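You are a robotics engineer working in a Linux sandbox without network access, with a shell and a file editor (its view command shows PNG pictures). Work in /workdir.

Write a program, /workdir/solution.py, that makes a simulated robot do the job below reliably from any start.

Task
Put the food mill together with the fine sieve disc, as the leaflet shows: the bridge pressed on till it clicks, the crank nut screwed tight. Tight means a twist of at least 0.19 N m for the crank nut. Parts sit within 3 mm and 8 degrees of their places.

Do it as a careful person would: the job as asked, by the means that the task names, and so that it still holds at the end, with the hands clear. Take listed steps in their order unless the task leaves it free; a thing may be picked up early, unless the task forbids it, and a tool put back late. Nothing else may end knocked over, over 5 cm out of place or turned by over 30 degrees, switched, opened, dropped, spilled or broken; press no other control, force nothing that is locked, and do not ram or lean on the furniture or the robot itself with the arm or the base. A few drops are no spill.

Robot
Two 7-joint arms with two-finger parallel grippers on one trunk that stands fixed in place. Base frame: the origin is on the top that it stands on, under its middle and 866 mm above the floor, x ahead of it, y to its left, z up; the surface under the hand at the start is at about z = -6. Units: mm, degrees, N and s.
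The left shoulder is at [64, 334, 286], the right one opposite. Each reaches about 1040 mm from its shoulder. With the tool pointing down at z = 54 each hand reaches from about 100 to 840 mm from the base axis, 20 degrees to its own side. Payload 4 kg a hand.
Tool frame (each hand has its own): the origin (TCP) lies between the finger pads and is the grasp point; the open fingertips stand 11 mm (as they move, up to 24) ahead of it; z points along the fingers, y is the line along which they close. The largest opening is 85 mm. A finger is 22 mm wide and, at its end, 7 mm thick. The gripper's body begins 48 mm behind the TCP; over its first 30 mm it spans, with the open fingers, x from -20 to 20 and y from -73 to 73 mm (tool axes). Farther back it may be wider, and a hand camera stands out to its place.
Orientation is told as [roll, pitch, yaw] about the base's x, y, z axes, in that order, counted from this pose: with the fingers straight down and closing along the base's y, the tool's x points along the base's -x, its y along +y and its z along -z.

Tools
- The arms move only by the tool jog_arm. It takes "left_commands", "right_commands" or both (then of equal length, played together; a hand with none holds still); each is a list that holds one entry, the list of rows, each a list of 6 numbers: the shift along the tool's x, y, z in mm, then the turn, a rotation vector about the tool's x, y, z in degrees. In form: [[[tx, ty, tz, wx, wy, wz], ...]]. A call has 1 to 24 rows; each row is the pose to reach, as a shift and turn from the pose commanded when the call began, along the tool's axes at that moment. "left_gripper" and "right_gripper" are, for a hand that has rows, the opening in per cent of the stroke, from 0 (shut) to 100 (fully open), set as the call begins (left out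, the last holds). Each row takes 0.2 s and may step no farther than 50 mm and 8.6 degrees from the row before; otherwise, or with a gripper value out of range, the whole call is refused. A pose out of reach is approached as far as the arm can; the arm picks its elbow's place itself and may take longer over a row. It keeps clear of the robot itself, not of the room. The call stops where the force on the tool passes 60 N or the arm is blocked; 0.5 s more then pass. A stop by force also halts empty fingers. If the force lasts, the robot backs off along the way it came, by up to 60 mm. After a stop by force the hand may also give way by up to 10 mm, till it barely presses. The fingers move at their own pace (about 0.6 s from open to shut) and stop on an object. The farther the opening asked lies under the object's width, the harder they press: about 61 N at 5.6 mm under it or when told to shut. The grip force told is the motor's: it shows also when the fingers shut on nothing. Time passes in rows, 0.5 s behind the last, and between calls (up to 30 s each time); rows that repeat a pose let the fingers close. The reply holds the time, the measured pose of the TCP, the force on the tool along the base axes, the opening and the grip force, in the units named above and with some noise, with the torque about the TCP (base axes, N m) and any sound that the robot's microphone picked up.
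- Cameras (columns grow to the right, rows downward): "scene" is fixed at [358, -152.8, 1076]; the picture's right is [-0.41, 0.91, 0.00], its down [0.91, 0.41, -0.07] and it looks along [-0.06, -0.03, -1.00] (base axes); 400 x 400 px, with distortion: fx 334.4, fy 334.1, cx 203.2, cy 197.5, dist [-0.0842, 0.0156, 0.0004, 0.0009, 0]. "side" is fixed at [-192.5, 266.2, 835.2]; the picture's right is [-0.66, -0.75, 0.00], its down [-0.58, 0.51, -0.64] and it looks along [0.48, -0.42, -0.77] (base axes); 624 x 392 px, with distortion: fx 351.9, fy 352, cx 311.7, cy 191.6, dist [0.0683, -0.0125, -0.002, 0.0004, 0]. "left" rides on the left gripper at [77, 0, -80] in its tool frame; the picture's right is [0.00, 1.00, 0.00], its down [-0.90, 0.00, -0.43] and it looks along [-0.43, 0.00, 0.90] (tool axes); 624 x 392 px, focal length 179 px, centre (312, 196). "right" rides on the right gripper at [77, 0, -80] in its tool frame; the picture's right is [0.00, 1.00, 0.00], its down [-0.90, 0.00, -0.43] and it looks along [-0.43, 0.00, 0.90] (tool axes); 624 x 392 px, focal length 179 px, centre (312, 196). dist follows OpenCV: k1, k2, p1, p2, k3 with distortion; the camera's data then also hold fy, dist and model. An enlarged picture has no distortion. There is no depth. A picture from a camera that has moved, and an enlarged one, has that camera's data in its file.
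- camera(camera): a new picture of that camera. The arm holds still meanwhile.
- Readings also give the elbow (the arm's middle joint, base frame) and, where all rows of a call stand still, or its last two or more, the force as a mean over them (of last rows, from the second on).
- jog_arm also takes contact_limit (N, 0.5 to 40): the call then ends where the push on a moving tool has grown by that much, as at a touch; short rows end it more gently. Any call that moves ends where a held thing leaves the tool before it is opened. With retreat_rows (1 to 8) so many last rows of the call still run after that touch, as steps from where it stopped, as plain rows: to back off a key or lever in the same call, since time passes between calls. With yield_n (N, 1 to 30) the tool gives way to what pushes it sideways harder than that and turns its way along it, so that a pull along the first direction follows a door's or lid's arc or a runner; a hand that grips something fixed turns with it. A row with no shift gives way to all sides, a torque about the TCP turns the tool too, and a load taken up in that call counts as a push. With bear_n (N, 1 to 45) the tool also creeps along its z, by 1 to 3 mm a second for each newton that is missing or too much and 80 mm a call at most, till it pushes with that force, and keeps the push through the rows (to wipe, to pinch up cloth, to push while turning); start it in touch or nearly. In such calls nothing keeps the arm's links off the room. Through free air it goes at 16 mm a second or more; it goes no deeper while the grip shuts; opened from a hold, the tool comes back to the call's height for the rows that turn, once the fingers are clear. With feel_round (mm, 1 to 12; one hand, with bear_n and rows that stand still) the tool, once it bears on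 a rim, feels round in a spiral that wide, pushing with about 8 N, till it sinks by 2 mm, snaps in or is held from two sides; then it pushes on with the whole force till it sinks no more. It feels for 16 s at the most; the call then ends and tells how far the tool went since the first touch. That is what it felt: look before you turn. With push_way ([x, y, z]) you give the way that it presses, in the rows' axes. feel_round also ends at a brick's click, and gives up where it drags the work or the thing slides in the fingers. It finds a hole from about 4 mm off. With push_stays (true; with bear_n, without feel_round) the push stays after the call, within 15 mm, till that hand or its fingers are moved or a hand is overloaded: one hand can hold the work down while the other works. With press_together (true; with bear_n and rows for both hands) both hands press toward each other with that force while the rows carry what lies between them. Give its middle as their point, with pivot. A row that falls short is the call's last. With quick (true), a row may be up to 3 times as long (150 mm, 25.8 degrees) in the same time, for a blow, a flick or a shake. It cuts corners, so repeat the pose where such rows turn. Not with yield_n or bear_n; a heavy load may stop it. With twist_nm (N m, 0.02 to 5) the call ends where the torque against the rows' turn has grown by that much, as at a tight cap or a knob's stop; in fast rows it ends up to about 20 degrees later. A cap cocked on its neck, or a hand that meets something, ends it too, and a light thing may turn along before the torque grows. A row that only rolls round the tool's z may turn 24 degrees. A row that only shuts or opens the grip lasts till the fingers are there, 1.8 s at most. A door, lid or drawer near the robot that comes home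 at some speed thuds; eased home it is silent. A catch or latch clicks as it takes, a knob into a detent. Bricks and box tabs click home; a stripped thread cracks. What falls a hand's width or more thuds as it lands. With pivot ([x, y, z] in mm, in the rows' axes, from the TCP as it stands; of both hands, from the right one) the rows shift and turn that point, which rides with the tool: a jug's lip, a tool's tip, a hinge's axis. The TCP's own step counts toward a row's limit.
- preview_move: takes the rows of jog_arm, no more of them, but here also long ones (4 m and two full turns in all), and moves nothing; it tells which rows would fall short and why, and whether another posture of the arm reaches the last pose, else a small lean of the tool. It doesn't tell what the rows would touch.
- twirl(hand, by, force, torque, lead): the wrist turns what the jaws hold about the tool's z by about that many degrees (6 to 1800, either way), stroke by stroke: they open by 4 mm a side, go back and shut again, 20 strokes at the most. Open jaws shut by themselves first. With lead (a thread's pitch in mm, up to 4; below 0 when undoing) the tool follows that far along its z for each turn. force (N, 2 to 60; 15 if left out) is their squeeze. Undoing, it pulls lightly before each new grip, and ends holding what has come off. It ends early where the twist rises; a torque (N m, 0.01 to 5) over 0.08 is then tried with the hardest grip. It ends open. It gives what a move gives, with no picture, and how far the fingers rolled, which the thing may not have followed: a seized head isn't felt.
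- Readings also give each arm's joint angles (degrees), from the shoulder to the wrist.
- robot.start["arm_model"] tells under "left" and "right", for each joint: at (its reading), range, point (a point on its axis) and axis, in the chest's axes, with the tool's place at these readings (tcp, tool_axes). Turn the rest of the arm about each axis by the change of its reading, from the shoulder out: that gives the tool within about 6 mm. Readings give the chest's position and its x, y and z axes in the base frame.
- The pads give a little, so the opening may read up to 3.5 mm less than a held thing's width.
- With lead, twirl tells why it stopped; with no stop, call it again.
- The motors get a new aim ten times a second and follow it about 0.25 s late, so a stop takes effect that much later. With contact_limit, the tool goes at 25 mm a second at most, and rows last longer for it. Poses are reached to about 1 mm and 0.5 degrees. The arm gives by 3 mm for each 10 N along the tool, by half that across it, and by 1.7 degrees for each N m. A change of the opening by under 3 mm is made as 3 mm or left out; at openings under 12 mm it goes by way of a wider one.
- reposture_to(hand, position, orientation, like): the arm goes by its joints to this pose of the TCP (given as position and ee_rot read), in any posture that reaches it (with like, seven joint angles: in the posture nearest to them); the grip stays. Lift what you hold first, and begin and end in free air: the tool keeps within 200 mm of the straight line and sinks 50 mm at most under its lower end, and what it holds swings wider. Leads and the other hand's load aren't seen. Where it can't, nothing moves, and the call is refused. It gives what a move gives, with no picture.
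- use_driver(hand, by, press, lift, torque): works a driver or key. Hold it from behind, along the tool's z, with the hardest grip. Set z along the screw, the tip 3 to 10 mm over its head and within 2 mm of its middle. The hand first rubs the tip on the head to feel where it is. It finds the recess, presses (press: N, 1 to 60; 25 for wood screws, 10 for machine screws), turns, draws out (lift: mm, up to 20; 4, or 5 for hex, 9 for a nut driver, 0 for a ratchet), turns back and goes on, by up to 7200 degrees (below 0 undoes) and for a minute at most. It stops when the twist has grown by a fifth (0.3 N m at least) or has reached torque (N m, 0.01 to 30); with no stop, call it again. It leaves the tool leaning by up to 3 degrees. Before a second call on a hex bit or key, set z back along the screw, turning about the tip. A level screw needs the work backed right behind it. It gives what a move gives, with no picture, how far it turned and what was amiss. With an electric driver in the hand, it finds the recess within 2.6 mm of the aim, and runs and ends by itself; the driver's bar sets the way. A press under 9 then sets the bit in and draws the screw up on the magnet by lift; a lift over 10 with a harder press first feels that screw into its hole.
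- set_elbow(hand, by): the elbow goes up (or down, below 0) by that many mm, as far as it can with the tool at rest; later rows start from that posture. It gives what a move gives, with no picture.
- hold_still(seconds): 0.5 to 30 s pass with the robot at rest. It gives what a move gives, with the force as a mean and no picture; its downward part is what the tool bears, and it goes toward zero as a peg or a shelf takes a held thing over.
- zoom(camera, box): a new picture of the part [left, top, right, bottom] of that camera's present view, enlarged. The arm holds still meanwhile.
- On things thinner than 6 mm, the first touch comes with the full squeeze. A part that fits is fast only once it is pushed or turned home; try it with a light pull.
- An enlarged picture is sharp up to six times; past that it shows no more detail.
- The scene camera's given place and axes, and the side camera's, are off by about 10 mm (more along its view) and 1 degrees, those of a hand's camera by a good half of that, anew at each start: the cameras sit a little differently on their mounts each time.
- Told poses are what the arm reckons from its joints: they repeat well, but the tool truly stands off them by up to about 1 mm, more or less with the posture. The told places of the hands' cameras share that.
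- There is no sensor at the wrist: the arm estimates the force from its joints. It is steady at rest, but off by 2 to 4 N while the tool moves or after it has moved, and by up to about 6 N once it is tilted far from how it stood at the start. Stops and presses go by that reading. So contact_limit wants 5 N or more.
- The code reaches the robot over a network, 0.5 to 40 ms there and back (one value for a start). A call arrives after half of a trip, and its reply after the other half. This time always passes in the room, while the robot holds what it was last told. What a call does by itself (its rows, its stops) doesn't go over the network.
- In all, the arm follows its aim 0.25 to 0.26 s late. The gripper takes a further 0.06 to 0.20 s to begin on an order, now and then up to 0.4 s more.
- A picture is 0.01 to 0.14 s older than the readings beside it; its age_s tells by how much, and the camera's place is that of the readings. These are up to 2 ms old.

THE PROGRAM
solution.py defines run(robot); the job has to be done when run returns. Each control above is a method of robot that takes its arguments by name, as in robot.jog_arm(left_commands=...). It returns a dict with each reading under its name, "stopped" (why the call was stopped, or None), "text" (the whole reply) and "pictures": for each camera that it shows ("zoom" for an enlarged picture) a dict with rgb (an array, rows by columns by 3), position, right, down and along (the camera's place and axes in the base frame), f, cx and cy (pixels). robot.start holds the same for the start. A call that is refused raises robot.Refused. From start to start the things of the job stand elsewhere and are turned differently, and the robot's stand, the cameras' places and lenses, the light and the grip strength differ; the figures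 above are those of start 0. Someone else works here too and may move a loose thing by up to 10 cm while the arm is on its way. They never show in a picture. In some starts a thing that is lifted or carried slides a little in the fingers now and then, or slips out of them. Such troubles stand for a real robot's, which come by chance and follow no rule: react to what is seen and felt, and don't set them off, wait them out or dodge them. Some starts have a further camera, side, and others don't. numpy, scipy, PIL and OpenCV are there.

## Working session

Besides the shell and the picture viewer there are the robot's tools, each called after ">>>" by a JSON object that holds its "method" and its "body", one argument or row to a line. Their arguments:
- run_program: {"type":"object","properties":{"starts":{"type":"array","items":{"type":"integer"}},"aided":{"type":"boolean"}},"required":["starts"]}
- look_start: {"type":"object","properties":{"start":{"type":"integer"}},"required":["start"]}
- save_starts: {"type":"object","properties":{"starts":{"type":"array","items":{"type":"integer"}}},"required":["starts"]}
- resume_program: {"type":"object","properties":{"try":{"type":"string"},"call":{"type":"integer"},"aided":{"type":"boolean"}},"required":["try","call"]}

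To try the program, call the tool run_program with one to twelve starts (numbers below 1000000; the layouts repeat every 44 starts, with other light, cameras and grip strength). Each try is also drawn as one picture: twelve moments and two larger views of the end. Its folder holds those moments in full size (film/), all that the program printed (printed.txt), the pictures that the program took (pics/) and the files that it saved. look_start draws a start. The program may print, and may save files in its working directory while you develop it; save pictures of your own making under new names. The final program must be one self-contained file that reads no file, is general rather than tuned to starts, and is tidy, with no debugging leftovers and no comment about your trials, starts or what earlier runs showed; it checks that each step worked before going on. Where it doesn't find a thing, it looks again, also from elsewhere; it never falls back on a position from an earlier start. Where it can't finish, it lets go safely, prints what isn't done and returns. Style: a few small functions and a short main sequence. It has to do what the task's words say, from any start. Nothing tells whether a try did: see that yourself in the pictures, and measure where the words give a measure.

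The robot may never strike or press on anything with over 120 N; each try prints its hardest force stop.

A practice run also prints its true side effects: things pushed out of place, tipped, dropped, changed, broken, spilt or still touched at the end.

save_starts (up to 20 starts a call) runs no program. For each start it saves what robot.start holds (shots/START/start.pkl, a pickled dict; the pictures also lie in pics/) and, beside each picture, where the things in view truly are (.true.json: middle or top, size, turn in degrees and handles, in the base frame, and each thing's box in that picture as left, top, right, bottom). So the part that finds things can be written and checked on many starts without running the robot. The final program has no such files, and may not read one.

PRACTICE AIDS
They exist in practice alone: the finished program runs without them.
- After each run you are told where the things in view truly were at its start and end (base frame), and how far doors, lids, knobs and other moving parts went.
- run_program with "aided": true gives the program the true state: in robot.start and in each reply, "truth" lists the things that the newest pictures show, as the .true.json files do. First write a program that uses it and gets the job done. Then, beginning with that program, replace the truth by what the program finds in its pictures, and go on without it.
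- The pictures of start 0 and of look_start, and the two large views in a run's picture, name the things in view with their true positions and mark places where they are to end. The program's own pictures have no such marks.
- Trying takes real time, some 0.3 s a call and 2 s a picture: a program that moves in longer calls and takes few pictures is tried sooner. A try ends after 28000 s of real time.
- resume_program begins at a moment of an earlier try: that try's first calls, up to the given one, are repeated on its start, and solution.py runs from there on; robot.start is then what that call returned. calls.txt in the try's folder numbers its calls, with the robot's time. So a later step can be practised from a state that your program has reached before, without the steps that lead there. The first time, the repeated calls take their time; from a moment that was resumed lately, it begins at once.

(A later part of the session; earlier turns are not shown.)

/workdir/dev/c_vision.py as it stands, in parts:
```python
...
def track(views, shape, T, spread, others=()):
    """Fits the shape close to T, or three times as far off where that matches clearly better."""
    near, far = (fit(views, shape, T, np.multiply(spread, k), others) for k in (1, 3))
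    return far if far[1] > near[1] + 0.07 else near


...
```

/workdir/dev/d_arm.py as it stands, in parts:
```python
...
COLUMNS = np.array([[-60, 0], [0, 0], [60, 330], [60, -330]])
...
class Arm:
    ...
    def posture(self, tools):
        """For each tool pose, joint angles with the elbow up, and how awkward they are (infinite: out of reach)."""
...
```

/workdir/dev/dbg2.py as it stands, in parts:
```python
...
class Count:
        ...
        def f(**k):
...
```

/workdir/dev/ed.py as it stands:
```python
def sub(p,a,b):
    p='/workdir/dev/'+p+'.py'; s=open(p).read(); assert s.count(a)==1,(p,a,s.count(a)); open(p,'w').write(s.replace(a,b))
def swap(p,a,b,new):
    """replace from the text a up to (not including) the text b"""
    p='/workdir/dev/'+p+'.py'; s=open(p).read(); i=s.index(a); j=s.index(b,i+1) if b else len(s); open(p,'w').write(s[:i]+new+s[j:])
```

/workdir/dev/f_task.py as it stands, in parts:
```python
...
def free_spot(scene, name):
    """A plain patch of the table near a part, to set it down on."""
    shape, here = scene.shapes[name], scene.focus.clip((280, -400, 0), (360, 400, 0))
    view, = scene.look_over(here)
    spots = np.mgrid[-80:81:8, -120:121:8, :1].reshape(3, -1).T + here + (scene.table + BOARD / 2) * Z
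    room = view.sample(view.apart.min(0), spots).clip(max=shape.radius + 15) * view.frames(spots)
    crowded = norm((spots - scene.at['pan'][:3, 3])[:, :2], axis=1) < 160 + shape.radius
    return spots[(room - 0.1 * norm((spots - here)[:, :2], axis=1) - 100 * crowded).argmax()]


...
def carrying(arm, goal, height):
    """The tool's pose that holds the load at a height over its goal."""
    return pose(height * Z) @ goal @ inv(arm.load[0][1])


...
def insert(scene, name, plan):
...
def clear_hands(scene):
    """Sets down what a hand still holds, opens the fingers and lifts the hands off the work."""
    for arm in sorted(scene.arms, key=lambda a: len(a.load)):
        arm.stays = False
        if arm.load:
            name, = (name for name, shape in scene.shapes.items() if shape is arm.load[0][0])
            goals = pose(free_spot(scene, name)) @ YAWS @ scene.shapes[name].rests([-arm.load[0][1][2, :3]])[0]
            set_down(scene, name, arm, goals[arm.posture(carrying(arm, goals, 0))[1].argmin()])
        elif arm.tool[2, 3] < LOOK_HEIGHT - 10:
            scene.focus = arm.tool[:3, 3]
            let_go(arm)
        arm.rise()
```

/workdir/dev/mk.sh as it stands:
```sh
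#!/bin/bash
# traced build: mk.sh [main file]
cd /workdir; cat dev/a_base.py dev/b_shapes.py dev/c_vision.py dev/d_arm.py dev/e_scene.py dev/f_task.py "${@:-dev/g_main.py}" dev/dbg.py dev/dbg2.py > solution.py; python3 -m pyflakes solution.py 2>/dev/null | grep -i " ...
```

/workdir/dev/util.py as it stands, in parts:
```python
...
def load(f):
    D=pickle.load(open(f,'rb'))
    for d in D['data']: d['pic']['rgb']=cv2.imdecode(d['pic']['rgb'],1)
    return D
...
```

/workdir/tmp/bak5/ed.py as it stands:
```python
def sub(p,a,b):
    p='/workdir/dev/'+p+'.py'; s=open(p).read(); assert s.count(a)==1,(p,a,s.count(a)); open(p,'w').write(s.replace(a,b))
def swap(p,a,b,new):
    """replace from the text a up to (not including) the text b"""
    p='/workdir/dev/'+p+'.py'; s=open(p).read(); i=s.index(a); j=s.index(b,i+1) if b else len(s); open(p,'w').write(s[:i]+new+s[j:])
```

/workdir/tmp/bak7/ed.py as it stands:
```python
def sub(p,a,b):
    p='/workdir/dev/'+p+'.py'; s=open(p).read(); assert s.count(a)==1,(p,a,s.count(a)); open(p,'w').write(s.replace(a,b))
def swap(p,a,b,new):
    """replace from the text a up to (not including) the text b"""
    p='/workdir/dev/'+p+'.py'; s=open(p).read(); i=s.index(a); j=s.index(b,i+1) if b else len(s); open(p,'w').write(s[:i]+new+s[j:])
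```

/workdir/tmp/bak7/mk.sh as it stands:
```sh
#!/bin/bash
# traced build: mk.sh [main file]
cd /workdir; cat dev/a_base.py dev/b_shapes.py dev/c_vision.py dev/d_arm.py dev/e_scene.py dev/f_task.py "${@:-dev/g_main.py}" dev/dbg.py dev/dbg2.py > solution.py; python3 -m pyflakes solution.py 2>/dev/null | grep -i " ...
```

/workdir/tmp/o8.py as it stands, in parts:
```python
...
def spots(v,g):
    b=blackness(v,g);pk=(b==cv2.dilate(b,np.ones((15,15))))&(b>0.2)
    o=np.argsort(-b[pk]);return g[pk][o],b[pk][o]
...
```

```bash
cd /workdir; cat > dev/sp.sh <<'E'
#!/bin/bash
# sp.sh RUN from to : trace between calls
grep -a "" /workdir/runs/$1/trace.txt | sed "s/\['.*'\]//; s/np.int64//g; s/array//; s/  */ /g" | awk -F'#' -v A=$2 -v B=$3 '{split($2,a,"]"); if (a[1]+0>=A && a[1]+0<=B) print}' | cut -c1-${W:-170}
E
bash dev/sp.sh 049_start186 270 345 | grep -v "still_there\|check_load"; cat dev/lg.py; python3 dev/lg.py 049_start186 left 340 352 J | cut -c1-170;  python3 dev/lg.py 049_start186 right 340 360 J | cut -c1-170
```

```text
[ 649 #278] measure nut True [0.77, 0.48, 0.98]
[ 649 #278] plan nut True ('right', ([ 5.4, -5.4, 29.1]), 'lean 31/30 cost 12.3', '[ 118.3 -215.6 -1.9] up[1.1 1.5] h144.3', '->', '[414.3 99.9 124.4] up[0. 0.] h-57.3')
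[ 703 #290] picked nut 25.5 of 26.5 slid [ 0.5 0.1 0.6 -0.5 -4. 1.7]
[ 725 #303] lowered -5.3 off [ 0.3 -0.6 -5.3 0.2 -0.5 -0. ] F [-2. 0.9 2. ]
[ 738 #314] lowered -4.8 off [-0.1 -0.5 -4.9 -0.3 0.1 0.1] F [-1.6 0.3 3.1]
[ 752 #326] lowered -4.5 off [-0. -0.3 -4.5 0.3 0.2 -0.3] F [-2.1 0.5 1.9]
[ 766 #338] lowered -4.8 off [-0. -0.1 -4.8 0.2 -0. 0.1] F [-2.8 -0.4 3.5]
[ 771 #342] TROUBLE it does not go into its seat 
#!/usr/bin/env python3
"""lg.py RUN side from to : compact call log"""
import sys,re
run,side=sys.argv[1:3];a,b=(int(sys.argv[3]),int(sys.argv[4])) if len(sys.argv)>3 else (0,99999)
for l in open(f'/workdir/runs/{run}/log.txt'):
    n=int(l.split()[0][1:]);head,*rest=l.strip().split(' | ')
    if not a<=n<=b or side not in head or 'zoom' in head: continue
    d=dict(x.split(': ',1) for x in rest if ': ' in x)
    ex=[x[:90] for x in rest if not x.startswith(('left_','right_','time_s')) and 'joints allow' not in x]
    j=[round(v) for v in eval(d[side+'_joint angles'])]
    print(re.sub(r"left_|right_|'|commands: |\.0\b|jog_arm ","",head)[:95].replace(', ',','),'>',d['time_s'],d[side+'_position'].replace(' ',''),[round(v) for v in eval(d[side+'_ee_rot'])],'F',d[side+'_contact_force'].replace(' ',''),'w',d[side+'_grip_width'],*([j] if 'J' in sys.argv else []),*ex)
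#349 {commands: (21,[49.9,543.8,41.4,-0.1,-0,84])} > 784.9 [370.2,34.7,327.7] [0, 0, 96] F [0.0,-1.0,0.4] w 85.3 [26, 18, -24, 82, 8, 81, 33]
#350 {commands: (8,[239.1,116.7,17.1,0.2,0.2,36.2])} > 787.8 [285.3,-204.5,313.1] [0, 0, 61] F [1.6,-1.5,1.1] w 85.3 [55, 42, -30, 49, 20, 93, 41] left hand out of reach,
#351 {commands: (2,[12.2,-0.6,3.1,-0.2,-0.2,1.4])} > 788.5 [285.5,-204.7,312.2] [0, 0, 61] F [1.6,-1.6,1.0] w 85.3 [55, 42, -30, 49, 20, 93, 41] left hand out of reach, a
#340 {commands: (3,[3.2,0.7,-6.2,-0,0,0])} > 768.1 [411.3,92.2,171.6] [8, 32, -90] F [-2.5,0.7,-0.1] w 25.5 [-119, -30, -146, 110, -72, 39, 110]
#341 {commands: (3,[3.7,0.5,-5.5,-0,0,0])} > 769.2 [410.6,92.5,178.1] [8, 32, -90] F [-3.0,1.1,0.1] w 25.5 [-119, -29, -146, 110, -70, 40, 108]
#342 {commands: (4,[4.8,1.5,-7.6,-0,0,0])} > 770.6 [411.0,92.4,186.9] [8, 32, -90] F [-2.8,-0.5,-0.7] w 25.5 [-118, -29, -145, 109, -68, 40, 106]
#343 {commands: (3,[12.4,2.8,-19.3,0,-0,-0])} > 771.7 [411.8,92.5,210.3] [8, 32, -90] F [-2.2,1.3,1.4] w 25.5 [-116, -27, -142, 107, -63, 43, 100]
#344 {commands: (21,[-458.4,39.5,-448.8,-13.3,-27.9,74.8])} > 776.5 [383.1,-535.1,347.4] [-4, 2, -170] F [0.5,1.1,2.3] w 25.5 [-168, -24, -104, 86, -26, 91, 73]
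#345 {commands: (3,[-69.5,31,-26.8,-3.9,-1.5,10.6])} > 777.6 [320.2,-579.7,369.4] [0, 0, -180] F [0.5,1.6,1.0] w 25.5 [-168, -21, -97, 87, -21, 91, 71]
#346 {commands: (1,[-0.2,0.3,-0.6,-0.1,0,0.2])} > 778.3 [320.3,-579.6,370.2] [0, 0, -180] F [0.1,1.3,1.2] w 25.5 [-168, -21, -97, 86, -21, 91, 71]
#347 {commands: (1,[-0.3,0.4,0.2,-0.1,0,0.3])} > 779.1 [319.6,-580.4,370.3] [0, 0, 180] F [0.5,1.4,0.9] w 25.5 [-168, -21, -97, 86, -21, 91, 70]
#348 {commands: (2,[0.4,-0.4,0.3,-0.1,-0,-0.2])} > 780.0 [319.8,-580.5,370.1] [0, 0, 180] F [0.4,1.2,0.8] w 25.5 [-168, -21, -97, 86, -21, 91, 70]
#356 {commands: (19,[-113,-338.9,160.7,-0,-0.1,-145.1])} > 801.1 [207.5,-241.2,208.4] [0, 0, -35] F [-0.2,0.1,1.3] w 25.5 [-89, 17, -130, 136, 16, 57, 94]
#357 {contact_limit: 10,commands: (6,[0.4,1.2,121.1,-0.3,0.3,0.4])} > 805.0 [208.8,-240.5,134.7] [0, 0, -35] F [-2.3,1.1,1.3] w 25.5 [-72, -11, -89, 145, -19, 37, 144] ri
#358 {commands: (5,[-0.1,0,-75.3,0,0,-0])} > 806.6 [208.5,-241.0,210.6] [0, 0, -35] F [-0.5,-0.6,0.4] w 25.5 [-42, -22, -49, 135, -19, 61, 149]
#359 {commands: (19,[-286.8,-212.7,-158.9,0.1,0,144.8])} > 811.2 [320.9,-579.7,369.3] [0, 0, -180] F [-1.0,1.6,0.2] w 25.5 [-89, 13, -56, 87, 10, 86, 33]
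#360 {commands: (2,[-0.9,0.3,-0.7,-0.1,0,0.1])} > 812.1 [320.3,-579.8,370.1] [0, 0, 180] F [-1.3,2.1,-0.4] w 25.5 [-89, 12, -56, 87, 10, 86, 33]
```

```bash
cd /workdir; W=130 bash dev/sp.sh 049_start186 215 304 | grep -v "plan\|sightings"; grep -a calibrate runs/049_start186/trace.txt | sed 's/  */ /g' | cut -c1-150; W=200 bash dev/sp.sh 049_start186 495 560 | grep "plan\|lowered\|review\|picked"; python3 dev/lg.py 049_start186 right 279 286 J | cut -c1-150;  python3 dev/lg.py 049_start186 right 494 506 J | cut -c1-150
```

```text
 fit [ 502 #217] still_there pan 0.93 [414.4 101. 98. ] up[-0.1 0.1] h-102.4 d [-0.4 0.4 0.3 0. -0. -0.1]
 >>> [ 510 #220] jog_arm 15 heard: snap
[ 514 #221] STEP press the bridge till it clicks True
[ 557 #229] measure crank True
 fit [ 568 #233] still_there crank 0.82 [ 299.4 -185.6 19. ] up[-1.1 -0.1] h-101.5 d [-0.5 -0.4 -0.2 0. -0. 0.3]
 fit [ 580 #241] check_load crank 0.87 [ 300. -184.2 48.5] up[ 0.2 -0.8] h-101.9 d [-1.8 -0.2 -1.5 -1.4 0.3 -0.2]
[ 580 #241] picked crank 23.7 of 23.6 slid [-1.8 -0.2 -1.5 -1.4 0.3 -0.2]
 fit [ 589 #246] still_there pan 0.93 [414.3 100.7 97.7] up[-0.1 0.1] h-102.3 d [ 0.3 -0.1 -0.3 0. 0. 0.1]
 fit [ 589 #247] check_load crank 0.83 [415.2 101. 185.3] up[ 0.6 -0.2] h90.6 d [ 0.7 0.2 0.7 0.6 -0.2 -0.1]
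 fit [ 594 #249] check_load crank 0.82 [414.5 99.3 137.8] up[-0.5 0.1] h90.7 d [-0.7 -0.1 -0.7 -0.2 0.5 0.1]
 fit [ 594 #250] still_there pan 0.92 [414. 100.7 97.7] up[-0.1 0.1] h-102.2 d [ 0.1 -0.3 -0. 0. 0. 0.1]
[ 604 #256] lowered -0.7 off [-0.3 -0.1 -0.7 -0.4 0.4 -0. ] F [-1.3 0.8 3. ]
 fit [ 618 #266] review pan 0.92 [413.9 100.8 97.7] up[-0.1 0. ] h-102.3 d [-0. -0. 0. -0. 0. -0.1]
 fit [ 618 #266] review crank 0.80 [414.5 100.3 107.7] up[-1.9 1.2] h90.6 d [ 0.5 -0.2 0.6 -1.8 1.2 -0. ]
[ 618 #266] STEP put on the crank True
[ 649 #278] measure nut True [0.77, 0.48, 0.98]
 fit [ 691 #282] still_there nut 0.78 [ 118.1 -215.3 -1.8] up[1.1 1.5] h148.2 d [ 0.3 -0.1 0.1 0. 0. 3.9]
 fit [ 703 #290] check_load nut 0.79 [ 116.7 -215.1 28.2] up[ 4.2 -1.5] h146.3 d [ 0.5 0.1 0.6 -0.5 -4. 1.7]
[ 703 #290] picked nut 25.5 of 26.5 slid [ 0.5 0.1 0.6 -0.5 -4. 1.7]
 fit [ 714 #295] still_there pan 0.94 [413.9 100.7 97.4] up[-0.1 0. ] h-102.4 d [ 0.1 -0. -0.3 -0. -0. -0. ]
 fit [ 714 #296] check_load nut 0.78 [413.6 99.9 182.3] up[-0. -1.3] h-61.3 d [-0.2 0.3 0.7 0.9 1.1 -3.9]
 fit [ 718 #298] check_load nut 0.83 [411.5 98.3 130.1] up[ 9.7 -0.2] h-59.6 d [ -0.6 -3.2 -10.4 -8.4 5.6 -1.8]
 fit [ 718 #299] still_there pan 0.91 [414. 100.6 97.5] up[-0.1 -0. ] h-102.4 d [ 0.1 0.1 0.1 -0. 0. -0. ]
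[ 725 #303] lowered -5.3 off [ 0.3 -0.6 -5.3 0.2 -0.5 -0. ] F [-2. 0.9 2. ]
[ 126 #60] calibrate right True scale 0.983 table -0.9 mount [ 5.35 0.68 -0.87 0.68 -0.46 0.32] [413.3 100.7 97.7] up[-0. 0.1] h-102.2 [1. 1. 0.99]
[ 156 #74] calibrate left True scale 0.983 table -0.7 mount [-7.3 1.52 2.76 0.58 -0.29 -0.3 ] [413. 100.7 97.9] up[0. 0.1] h-102.4 [0.99 0.99 0.98]
 fit [ 1226 #522] review pan 0.91 [414.2 100.9 97.4] up[0. 0.1] h-102.3 d [-0.2 -0.1 0. -0. 0. 0.1]
 fit [ 1226 #522] review crank 0.83 [414.5 100.4 106.6] up[-0.9 1.1] h91.0 d [-0. 0.3 -0.7 0.8 -0.2 0.4]
[ 1226 #522] plan nut True ('right', ([ 0. , 0. , 26.1]), 'lean 1/0 cost 0.2', '[ 323.9 -148.5 11.5] up[-1. 0.7] h-125.6', '->', '[414.6 100. 124.1] up[0. 0.] h-102.3')
[ 1252 #534] picked nut 27.3 of 26.5 slid [-0.9 -0.5 -1.4 -0.4 1.9 1.6]
[ 1285 #545] lowered 2.6 off [-1. 1.6 2.6 -0.8 -0. -0.8] F [-4.4 1.5 9.7]
 fit [ 1299 #554] review pan 0.94 [414.7 101.5 97.5] up[0.1 0.1] h-102.8 d [-0.9 0.8 0.3 0. -0. -0.4]
 fit [ 1299 #554] review crank 0.72 [415.1 102.6 106.6] up[-3.2 1.5] h92.3 d [ 1.6 -0. 0. -2.3 0.5 1.8]
 fit [ 1299 #554] review nut 0.83 [414.3 102.6 125.7] up[ 0.3 -1.5] h-107.8 d [-2.7 -0.5 1.9 -0.6 1.4 -5.5]
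#279 {commands: (3,[0,0,0,0,0,0]),gripper: 47.683035658277376} > 680.2 [169.5,-267.1,309.8] [13, -7, 74] F [-0.3,2.0,2.0] w 40.3 [-73, -31, -38, 122, 
#280 {commands: (9,[-64.1,52.8,124.3,16.6,41.1,-20.4])} > 684.1 [113.6,-171.1,209.4] [2, 32, 100] F [1.2,1.0,0.1] w 40.3 [-42, -47, -85, 120, -19, 84,
#281 {contact_limit: 10,commands: (6,[-64.4,-2.2,104.2,-0,-0.4,-0.1])} > 690.8 [113.4,-171.3,87.8] [2, 31, 100] F [0.2,0.6,1.5] w 40.3 [-59, -44, -122
#283 {contact_limit: 8,commands: (16,[-0.8,0.7,70.7,0.2,-0.1,-0.1])} > 695.1 [116.1,-206.1,28.1] [2, 31, 100] F [-2.5,2.5,4.6] w 40.3 [-74, -46, -142,
#284 {commands: (3,[0,0,0,0,0,0]),gripper: 34.741859187689144} > 696.4 [116.3,-207.0,26.5] [2, 31, 100] F [0.4,1.6,1.2] w 29.1 [-74, -46, -142, 137, -
#285 {commands: (3,[0,0,0,0,0,0]),gripper: 0} > 698.0 [116.3,-206.9,26.6] [2, 31, 100] F [0.7,1.4,1.6] w 25.5 [-74, -46, -142, 137, -22, 36, -129]
#286 {commands: (3,[3.6,0.2,-6,0,-0,-0])} > 699.1 [116.2,-206.9,33.6] [2, 31, 100] F [0.7,1.0,-1.0] w 25.5 [-74, -45, -141, 137, -21, 37, -129]
#499 {commands: (19,[-1.2,-434.7,160.5,0.2,-0.2,-145])} > 1153.8 [318.4,-144.9,209.6] [0, 0, -35] F [-1.2,1.3,1.1] w 25.2 [-96, -17, -115, 116, -18, 5
#500 {contact_limit: 10,commands: (6,[-1.5,1.4,122.3,-0.2,-0.1,0.2])} > 1159.4 [320.0,-144.9,87.0] [0, 0, -35] F [-0.9,2.3,1.1] w 25.2 [-111, -31, -13
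#501 {contact_limit: 6,commands: (20,[-0.1,0.2,54.7,-0.2,-0.1,0.1])} > 1163.3 [320.3,-145.5,44.4] [0, 0, -35] F [-1.3,1.0,2.8] w 25.2 [-117, -36, -137
#502 {commands: (3,[0,0,0,0,0,0]),gripper: 40.235294117647065} > 1164.7 [320.3,-145.5,44.3] [0, 0, -35] F [-1.3,1.5,1.9] w 34.1 [-117, -36, -137, 129,
#503 {commands: (8,[0,0,-60,0,-0,-0])} > 1166.8 [319.4,-145.3,103.9] [0, 0, -35] F [-1.1,-0.1,-0.5] w 34.1 [-108, -29, -126, 126, -36, 42, 152]
#504 {commands: (7,[-0.6,0.4,-106.1,0,-0,-0])} > 1168.8 [320.9,-145.7,210.5] [0, 0, -35] F [-0.8,1.0,0.5] w 34.1 [-94, -18, -112, 116, -19, 58, 136]
#505 {commands: (3,[-9.6,-0.4,-99.5,0.1,0.3,-20.1])} > 1169.9 [327.5,-152.1,310.3] [0, 0, -15] F [-1.1,0.6,-1.5] w 34.1 [-91, -8, -113, 102, -8, 75, 1
#506 {commands: (2,[-0.2,0.7,0.3,0.2,-0.1,-0.2])} > 1170.8 [328.5,-150.9,309.8] [0, 0, -15] F [-1.3,-0.2,-1.4] w 34.1 [-91, -8, -113, 102, -8, 75, 145
```

```bash
cd /workdir; W=130 bash dev/sp.sh 049_start186 304 340 | grep check_load; python3 - <<'E'
import cv2,numpy as np
r='runs/049_start186/'
cv2.imwrite('tmp/a.png',np.hstack([cv2.imread(r+f'ov{n}_check_load_nut.jpg') for n in (296,298)]))
E
```

```text
 fit [ 730 #308] check_load nut 0.81 [413.9 99.2 149.7] up[-0.6 0.2] h-60.0 d [ 0. 0. 0.1 0.2 0. -2.6]
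 fit [ 731 #310] check_load nut 0.83 [414.3 100.7 140.6] up[0.7 0.2] h-55.9 d [-0. -0.1 0.3 -0.5 -0.2 1.8]
 fit [ 743 #319] check_load nut 0.83 [414.3 100.2 148.8] up[-0.1 -0.7] h-58.8 d [-0. 0.1 -0.6 0.7 0.5 -1.6]
 fit [ 744 #321] check_load nut 0.85 [414.4 98.9 139.7] up[0.2 0.2] h-59.7 d [ 0. -0. 0.3 -0. -0.2 -2.2]
 fit [ 756 #331] check_load nut 0.84 [414.1 99.8 149.8] up[-0.1 -0.5] h-57.8 d [-0. 0. -0.1 0.1 0.2 -0.3]
 fit [ 758 #333] check_load nut 0.82 [415.6 98.4 140.1] up[-0.2 0.5] h-56.2 d [ 0. 0.1 0.1 0.1 -0.2 1.1]
```

View /workdir/tmp/a.png

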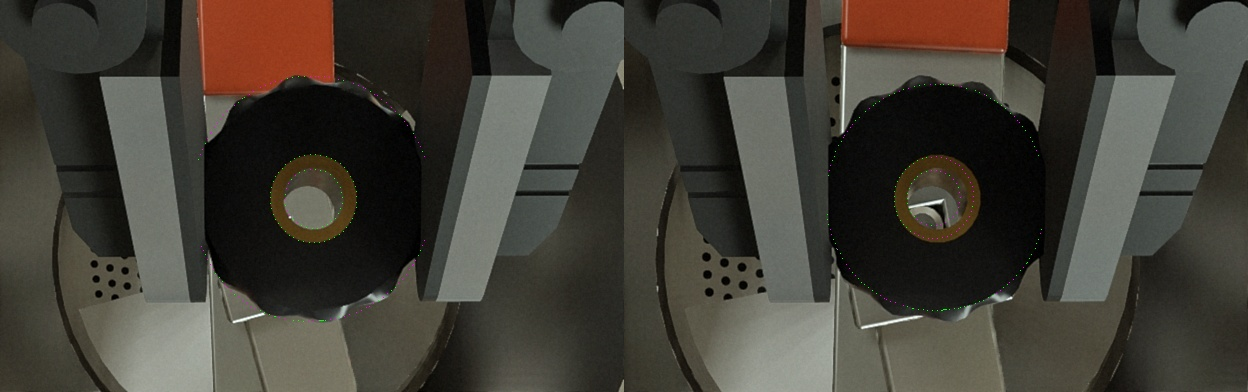

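```bash
cd /workdir; W=215 bash dev/sp.sh 049_start209 275 740 | grep "plan\|picked\|TROUBLE\|measure nut True\|lowered\|still_there nut"; python3 dev/lg.py 049_start209 right 468 470 | cut -c1-170;  python3 dev/lg.py 049_start209 right 529 531 | cut -c1-170; for s in left right; do python3 dev/lg.py 049_start209 $s 611 611 | cut -c1-200; python3 dev/lg.py 049_start209 $s 638 638 | cut -c1-200; done; grep -a calibrate runs/049_start209/trace.txt | cut -c1-70
```

```text
[ 699 #279] measure nut True [0.88, 0.09, 1.19]
[ 699 #279] plan nut True ('left', ([ 1.7, -1.7, 25.6]), 'lean 8/8 cost 1.2', '[ 110.9 -161.9 -4.1] up[1. 0.2] h100.8', '->', '[301.6 124.4 115.1] up[0. 0.] h33.8')
 fit [ 742 #286] still_there nut 0.82 [ 111. -160.7 -4.4] up[0.9 0.2] h96.7 d [ 1.2 -0.4 -0.2 -0. 0. -4.1]
[ 754 #294] picked nut 25.2 of 25.3 slid [ 0.8 -1. -1.4 -1.3 -0.4 -0.8]
[ 757 #295] TROUBLE it slipped out of the fingers 
[ 1069 #398] measure nut True [0.33, 0.82, 0.57]
[ 1119 #408] plan nut False ('right', ([-5.4, 20.2, 1.5]), 'lean 41/40 cost 9.4', '[262.2 11.8 7.9] up[-0.82 0.57 0.02] h-124.8', '->', '[280. -58.8 14.1] up[0. 1. 0.] h180.0')
 fit [ 1148 #417] still_there nut 0.80 [262.9 12.5 7.1] up[-0.82 0.57 0.02] h-124.8 d [-1. -0.8 -0.2 0. -0. 2.9]
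[ 1165 #427] picked nut 24.8 of 25.3 slid [-0.1 -0.4 -2.1 1.7 -0.7 1.5]
[ 1209 #446] measure nut True [0.85, 1.0, 0.77]
[ 1253 #456] plan nut False ('right', ([ 0. , 21.5, 13.3]), 'lean 14/55 cost 6.6', '[277.9 -56.3 19.2] up[-0.01 1. 0.01] h-179.5', '->', '[302.4 -86.7 4.7] up[ 13.9 -13.9] h45.0')
 fit [ 1266 #460] still_there nut 0.88 [278.1 -56. 18.5] up[-0.01 1. 0.01] h-179.5 d [-0.2 -0.7 0.2 0. 0. -1.7]
[ 1278 #468] picked nut 24.5 of 25.3 slid [ 0.3 0.2 0.5 1.1 -0.7 -2.8]
[ 1283 #470] TROUBLE it slipped out of the fingers 
[ 1372 #504] measure nut True [0.76, 1.33, 1.14]
[ 1416 #514] plan nut False ('right', ([ -0. , -7.7, -13.8]), 'lean 31/50 cost 8.9', '[ 296.7 -118.5 20.1] up[-0. -0.01 -1. ] h-10.6', '->', '[ 328.7 -144. 16. ] up[-0. -0.98 -0.17] h180.0')
 fit [ 1432 #519] still_there nut 0.84 [ 296.7 -117.7 19.8] up[-0. -0.01 -1. ] h-7.0 d [-0.1 -0.7 0.3 -0. 0. -3.6]
[ 1443 #527] picked nut 26.4 of 25.3 slid [-0.1 -0.4 0.9 0.1 0.1 -3.5]
[ 1456 #531] TROUBLE it slipped out of the fingers 
[ 1647 #596] measure nut True [0.62, 0.71, -0.4]
[ 1688 #603] plan nut True ('left', ([ 0. , -0. , 25.8]), 'lean 11/0 cost 0.3', '[440.4 -84.9 -2.4] up[-4.9 -9.3] h-28.1', '->', '[301.5 124.5 115.1] up[0. 0.] h-11.2')
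 fit [ 1714 #610] still_there nut 0.81 [439.5 -86.6 -2.6] up[-5. -9.2] h-30.7 d [ 0.1 -1.9 0.2 -0. -0. -2.7]
[ 1718 #611] TROUBLE something is in the way of the fingers 
[ 1741 #625] measure nut True [0.58, 0.51, -0.69]
[ 1781 #632] plan nut True ('left', ([-0. , 0. , 25.8]), 'lean 2/0 cost 0.1', '[439.7 -86.1 -4.4] up[ 2.1 -0.4] h79.1', '->', '[301.8 124.3 115. ] up[0. 0.] h-101.2')
 fit [ 1801 #637] still_there nut 0.77 [438.8 -86.2 -4.3] up[ 2.1 -0.4] h81.0 d [-0.3 0.8 0.1 -0. -0. 1.9]
[ 1805 #638] TROUBLE something is in the way of the fingers 
[ 1830 #653] measure nut True [0.27, 0.48, -0.69]
[ 1869 #659] plan nut True ('left', ([-0. , 0. , 25.8]), 'lean 2/0 cost 0.1', '[439.7 -86.1 -4.3] up[ 2. -0.6] h73.4', '->', '[301.7 124.2 115.2] up[0. 0.] h-146.2')
 fit [ 1888 #664] still_there nut 0.81 [440.3 -86.2 -4.6] up[ 1.9 -0.6] h72.5 d [ 0. -0.6 -0.3 -0. -0. -0.9]
[ 1892 #665] TROUBLE something is in the way of the fingers 
[ 1918 #680] measure nut True [0.38, 0.59, -0.91]
[ 1953 #686] plan nut True ('left', ([-0. , -0. , 25.8]), 'lean 1/0 cost 0.1', '[440.5 -86.4 -3.5] up[ 1.3 -0.1] h86.2', '->', '[302.4 124.2 115.3] up[0. 0.] h78.8')
 fit [ 1968 #690] still_there nut 0.77 [440.4 -86.7 -3.7] up[ 1.3 -0.1] h87.1 d [-0.2 0.1 -0.3 -0. 0. 0.9]
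[ 1972 #691] TROUBLE something is in the way of the fingers 
[ 1996 #705] measure nut True [1.03, 0.93, 0.12]
[ 2030 #711] plan nut True ('left', ([-0. , 0. , 25.8]), 'lean 3/0 cost 0.3', '[440.3 -86. -3.4] up[ 3. -1.3] h66.2', '->', '[302.4 124.1 115.4] up[0. 0.] h-101.2')
 fit [ 2046 #715] still_there nut 0.76 [439.6 -86. -3.7] up[ 3. -1.3] h62.8 d [-0.3 0.5 -0.3 0. 0. -3.4]
[ 2058 #723] picked nut 26.0 of 25.3 slid [-0.7 1.1 -0.9 -1.7 1.6 0.8]
[ 2094 #735] lowered 1.4 off [ 2.8 2. 1.4 0.6 0.5 -1. ] F [0.1 3.6 9.1]
#469 {commands: (8,[-34.8,0.9,-134.7,0,-0,0])} > 1281.0 [278.1,-42.8,210.6] [0, -14, -90] F [3.4,-0.1,0.2] w 24.5
#470 {commands: (21,[-29.4,11,8.3,-45.3,26.1,119])} > 1282.7 [282.4,-51.9,210.2] [22, -10, -128] F [0.4,0.1,0.7] w 0.0 heard: thud stopped in row 7 (right hand): the held
#529 {commands: (21,[-10.3,28.7,5.9,-22.6,5.1,145.2])} > 1451.0 [323.3,-127.7,209.6] [24, 42, 124] F [1.6,0.5,0.7] w 26.4
#530 {commands: (4,[4.3,-3.4,2.1,0.8,3.3,27.9])} > 1452.3 [328.2,-130.3,210.5] [-6, 50, 85] F [2.5,0.5,0.7] w 26.4
#531 {contact_limit: 10,commands: (6,[-110,9.3,93.6,-0.2,0,-0.1])} > 1456.2 [328.2,-131.6,122.4] [-6, 50, 86] F [2.0,0.3,1.5] w 0.0 heard: thud stopped in row 4 (right ha
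#611 {contact_limit: 8,commands: (15,[0.1,0.4,69.8,-0,0.2,0])} > 1718.1 [435.7,-93.0,38.6] [-3, -10, 77] F [-3.7,2.2,2.8] w 39.3 stopped in row 14 (left hand): the force on the tool changed by as much
#638 {contact_limit: 8,commands: (16,[0.8,0.3,70,-0.1,0.3,-0.1])} > 1805.0 [441.1,-86.3,27.5] [1, 2, 19] F [-0.5,-0.6,2.3] w 39.6 stopped in row 16 (left hand): the force on the tool changed by as muc
[  134 #61] calibrate right True scale 0.937 table -4.2 mount [-5.51  
[  168 #75] calibrate left True scale 0.937 table -4.8 mount [-2.96 -1
```

```bash
cd /workdir; python3 - <<'E'
import cv2,numpy as np,pickle,glob
r='runs/049_start209/'
v=lambda n:cv2.imdecode(pickle.load(open(r+'v%04d.pkl'%n,'rb'))['rgb'],1)[...,::-1]
N=[int(f[-8:-4]) for f in sorted(glob.glob(r+'v0*.pkl'))]
ims=[v(n) for n in N if 612<=n<=625]+[v(637),v(664),v(715)]
ims=[cv2.resize(i,(416,261),interpolation=cv2.INTER_AREA) for i in ims]
cv2.imwrite('tmp/a.png',np.vstack([np.hstack(ims[:3]),np.hstack(ims[3:6])]))
E
for n in 665 691 716; do python3 dev/lg.py 049_start209 left $n $n | cut -c1-150; done
```

```text
#665 {contact_limit: 8,commands: (15,[0.4,-1.3,69.8,0,0.2,0.3])} > 1892.4 [439.0,-89.2,28.6] [2, 1, 43] F [-1.0,0.9,2.0] w 40.0 stopped in row 15 (lef
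#691 {contact_limit: 8,commands: (16,[-0.5,0.2,70,0.2,0.1,0])} > 1971.9 [439.5,-87.4,28.8] [1, 0, 101] F [-3.4,0.1,3.8] w 39.3 stopped in row 16 (left
#716 {contact_limit: 8,commands: (15,[0.1,0.2,69.9,-0.1,-0.1,0.1])} > 2050.3 [442.2,-86.3,22.6] [1, 3, -9] F [-1.0,-1.1,0.8] w 39.6
```

View /workdir/tmp/a.png

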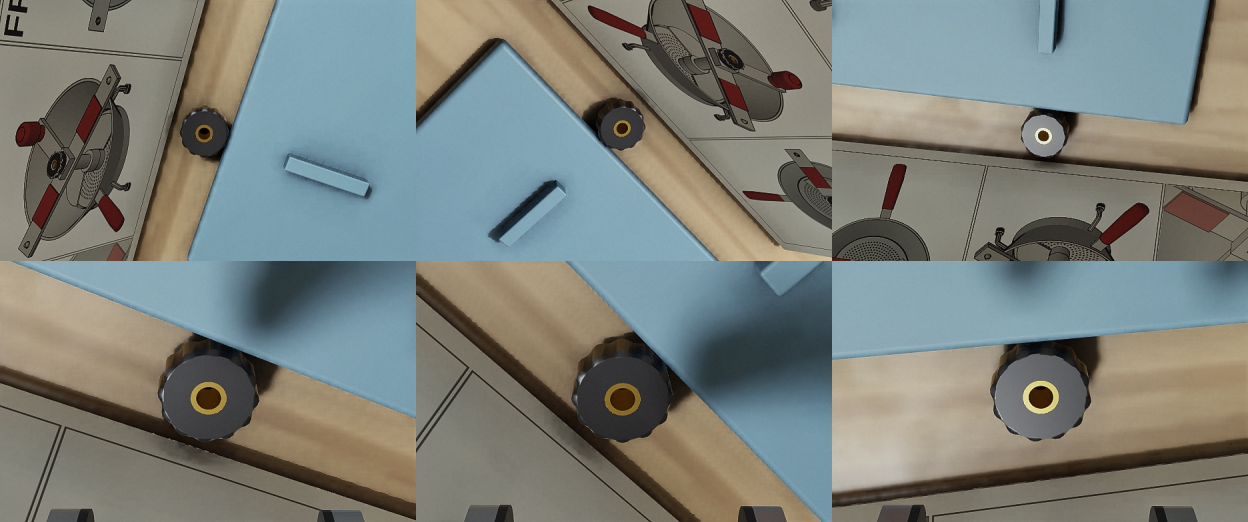

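```bash
cd /workdir; python3 - <<'E'
import sys; sys.path.insert(0,'dev')
from ed import *
sub('c_vision',"""    return far if far[1] > near[1] + 0.07 else near
""","""    return far if far[1] > near[1] + 0.05 + 0.2 * norm((far[0] - near[0])[:3, 3]) / shape.radius else near
""")
sub('f_task',"""    crowded = norm((spots - scene.at['pan'][:3, 3])[:, :2], axis=1) < 160 + shape.radius
""","""    crowded = norm((spots - scene.at['pan'][:3, 3])[:, :2], axis=1) < 160 + shape.radius
    crowded |= norm(spots[:, None, :2] - COLUMNS, axis=-1).min(1) < 260
""")
sub('f_task',"arm.posture(carrying(arm, goals, 0))[1].argmin()","arm.posture(carrying(arm, goals, 20))[1].argmin()")
E
bash dev/mk.sh
```

```text
(no output)
```

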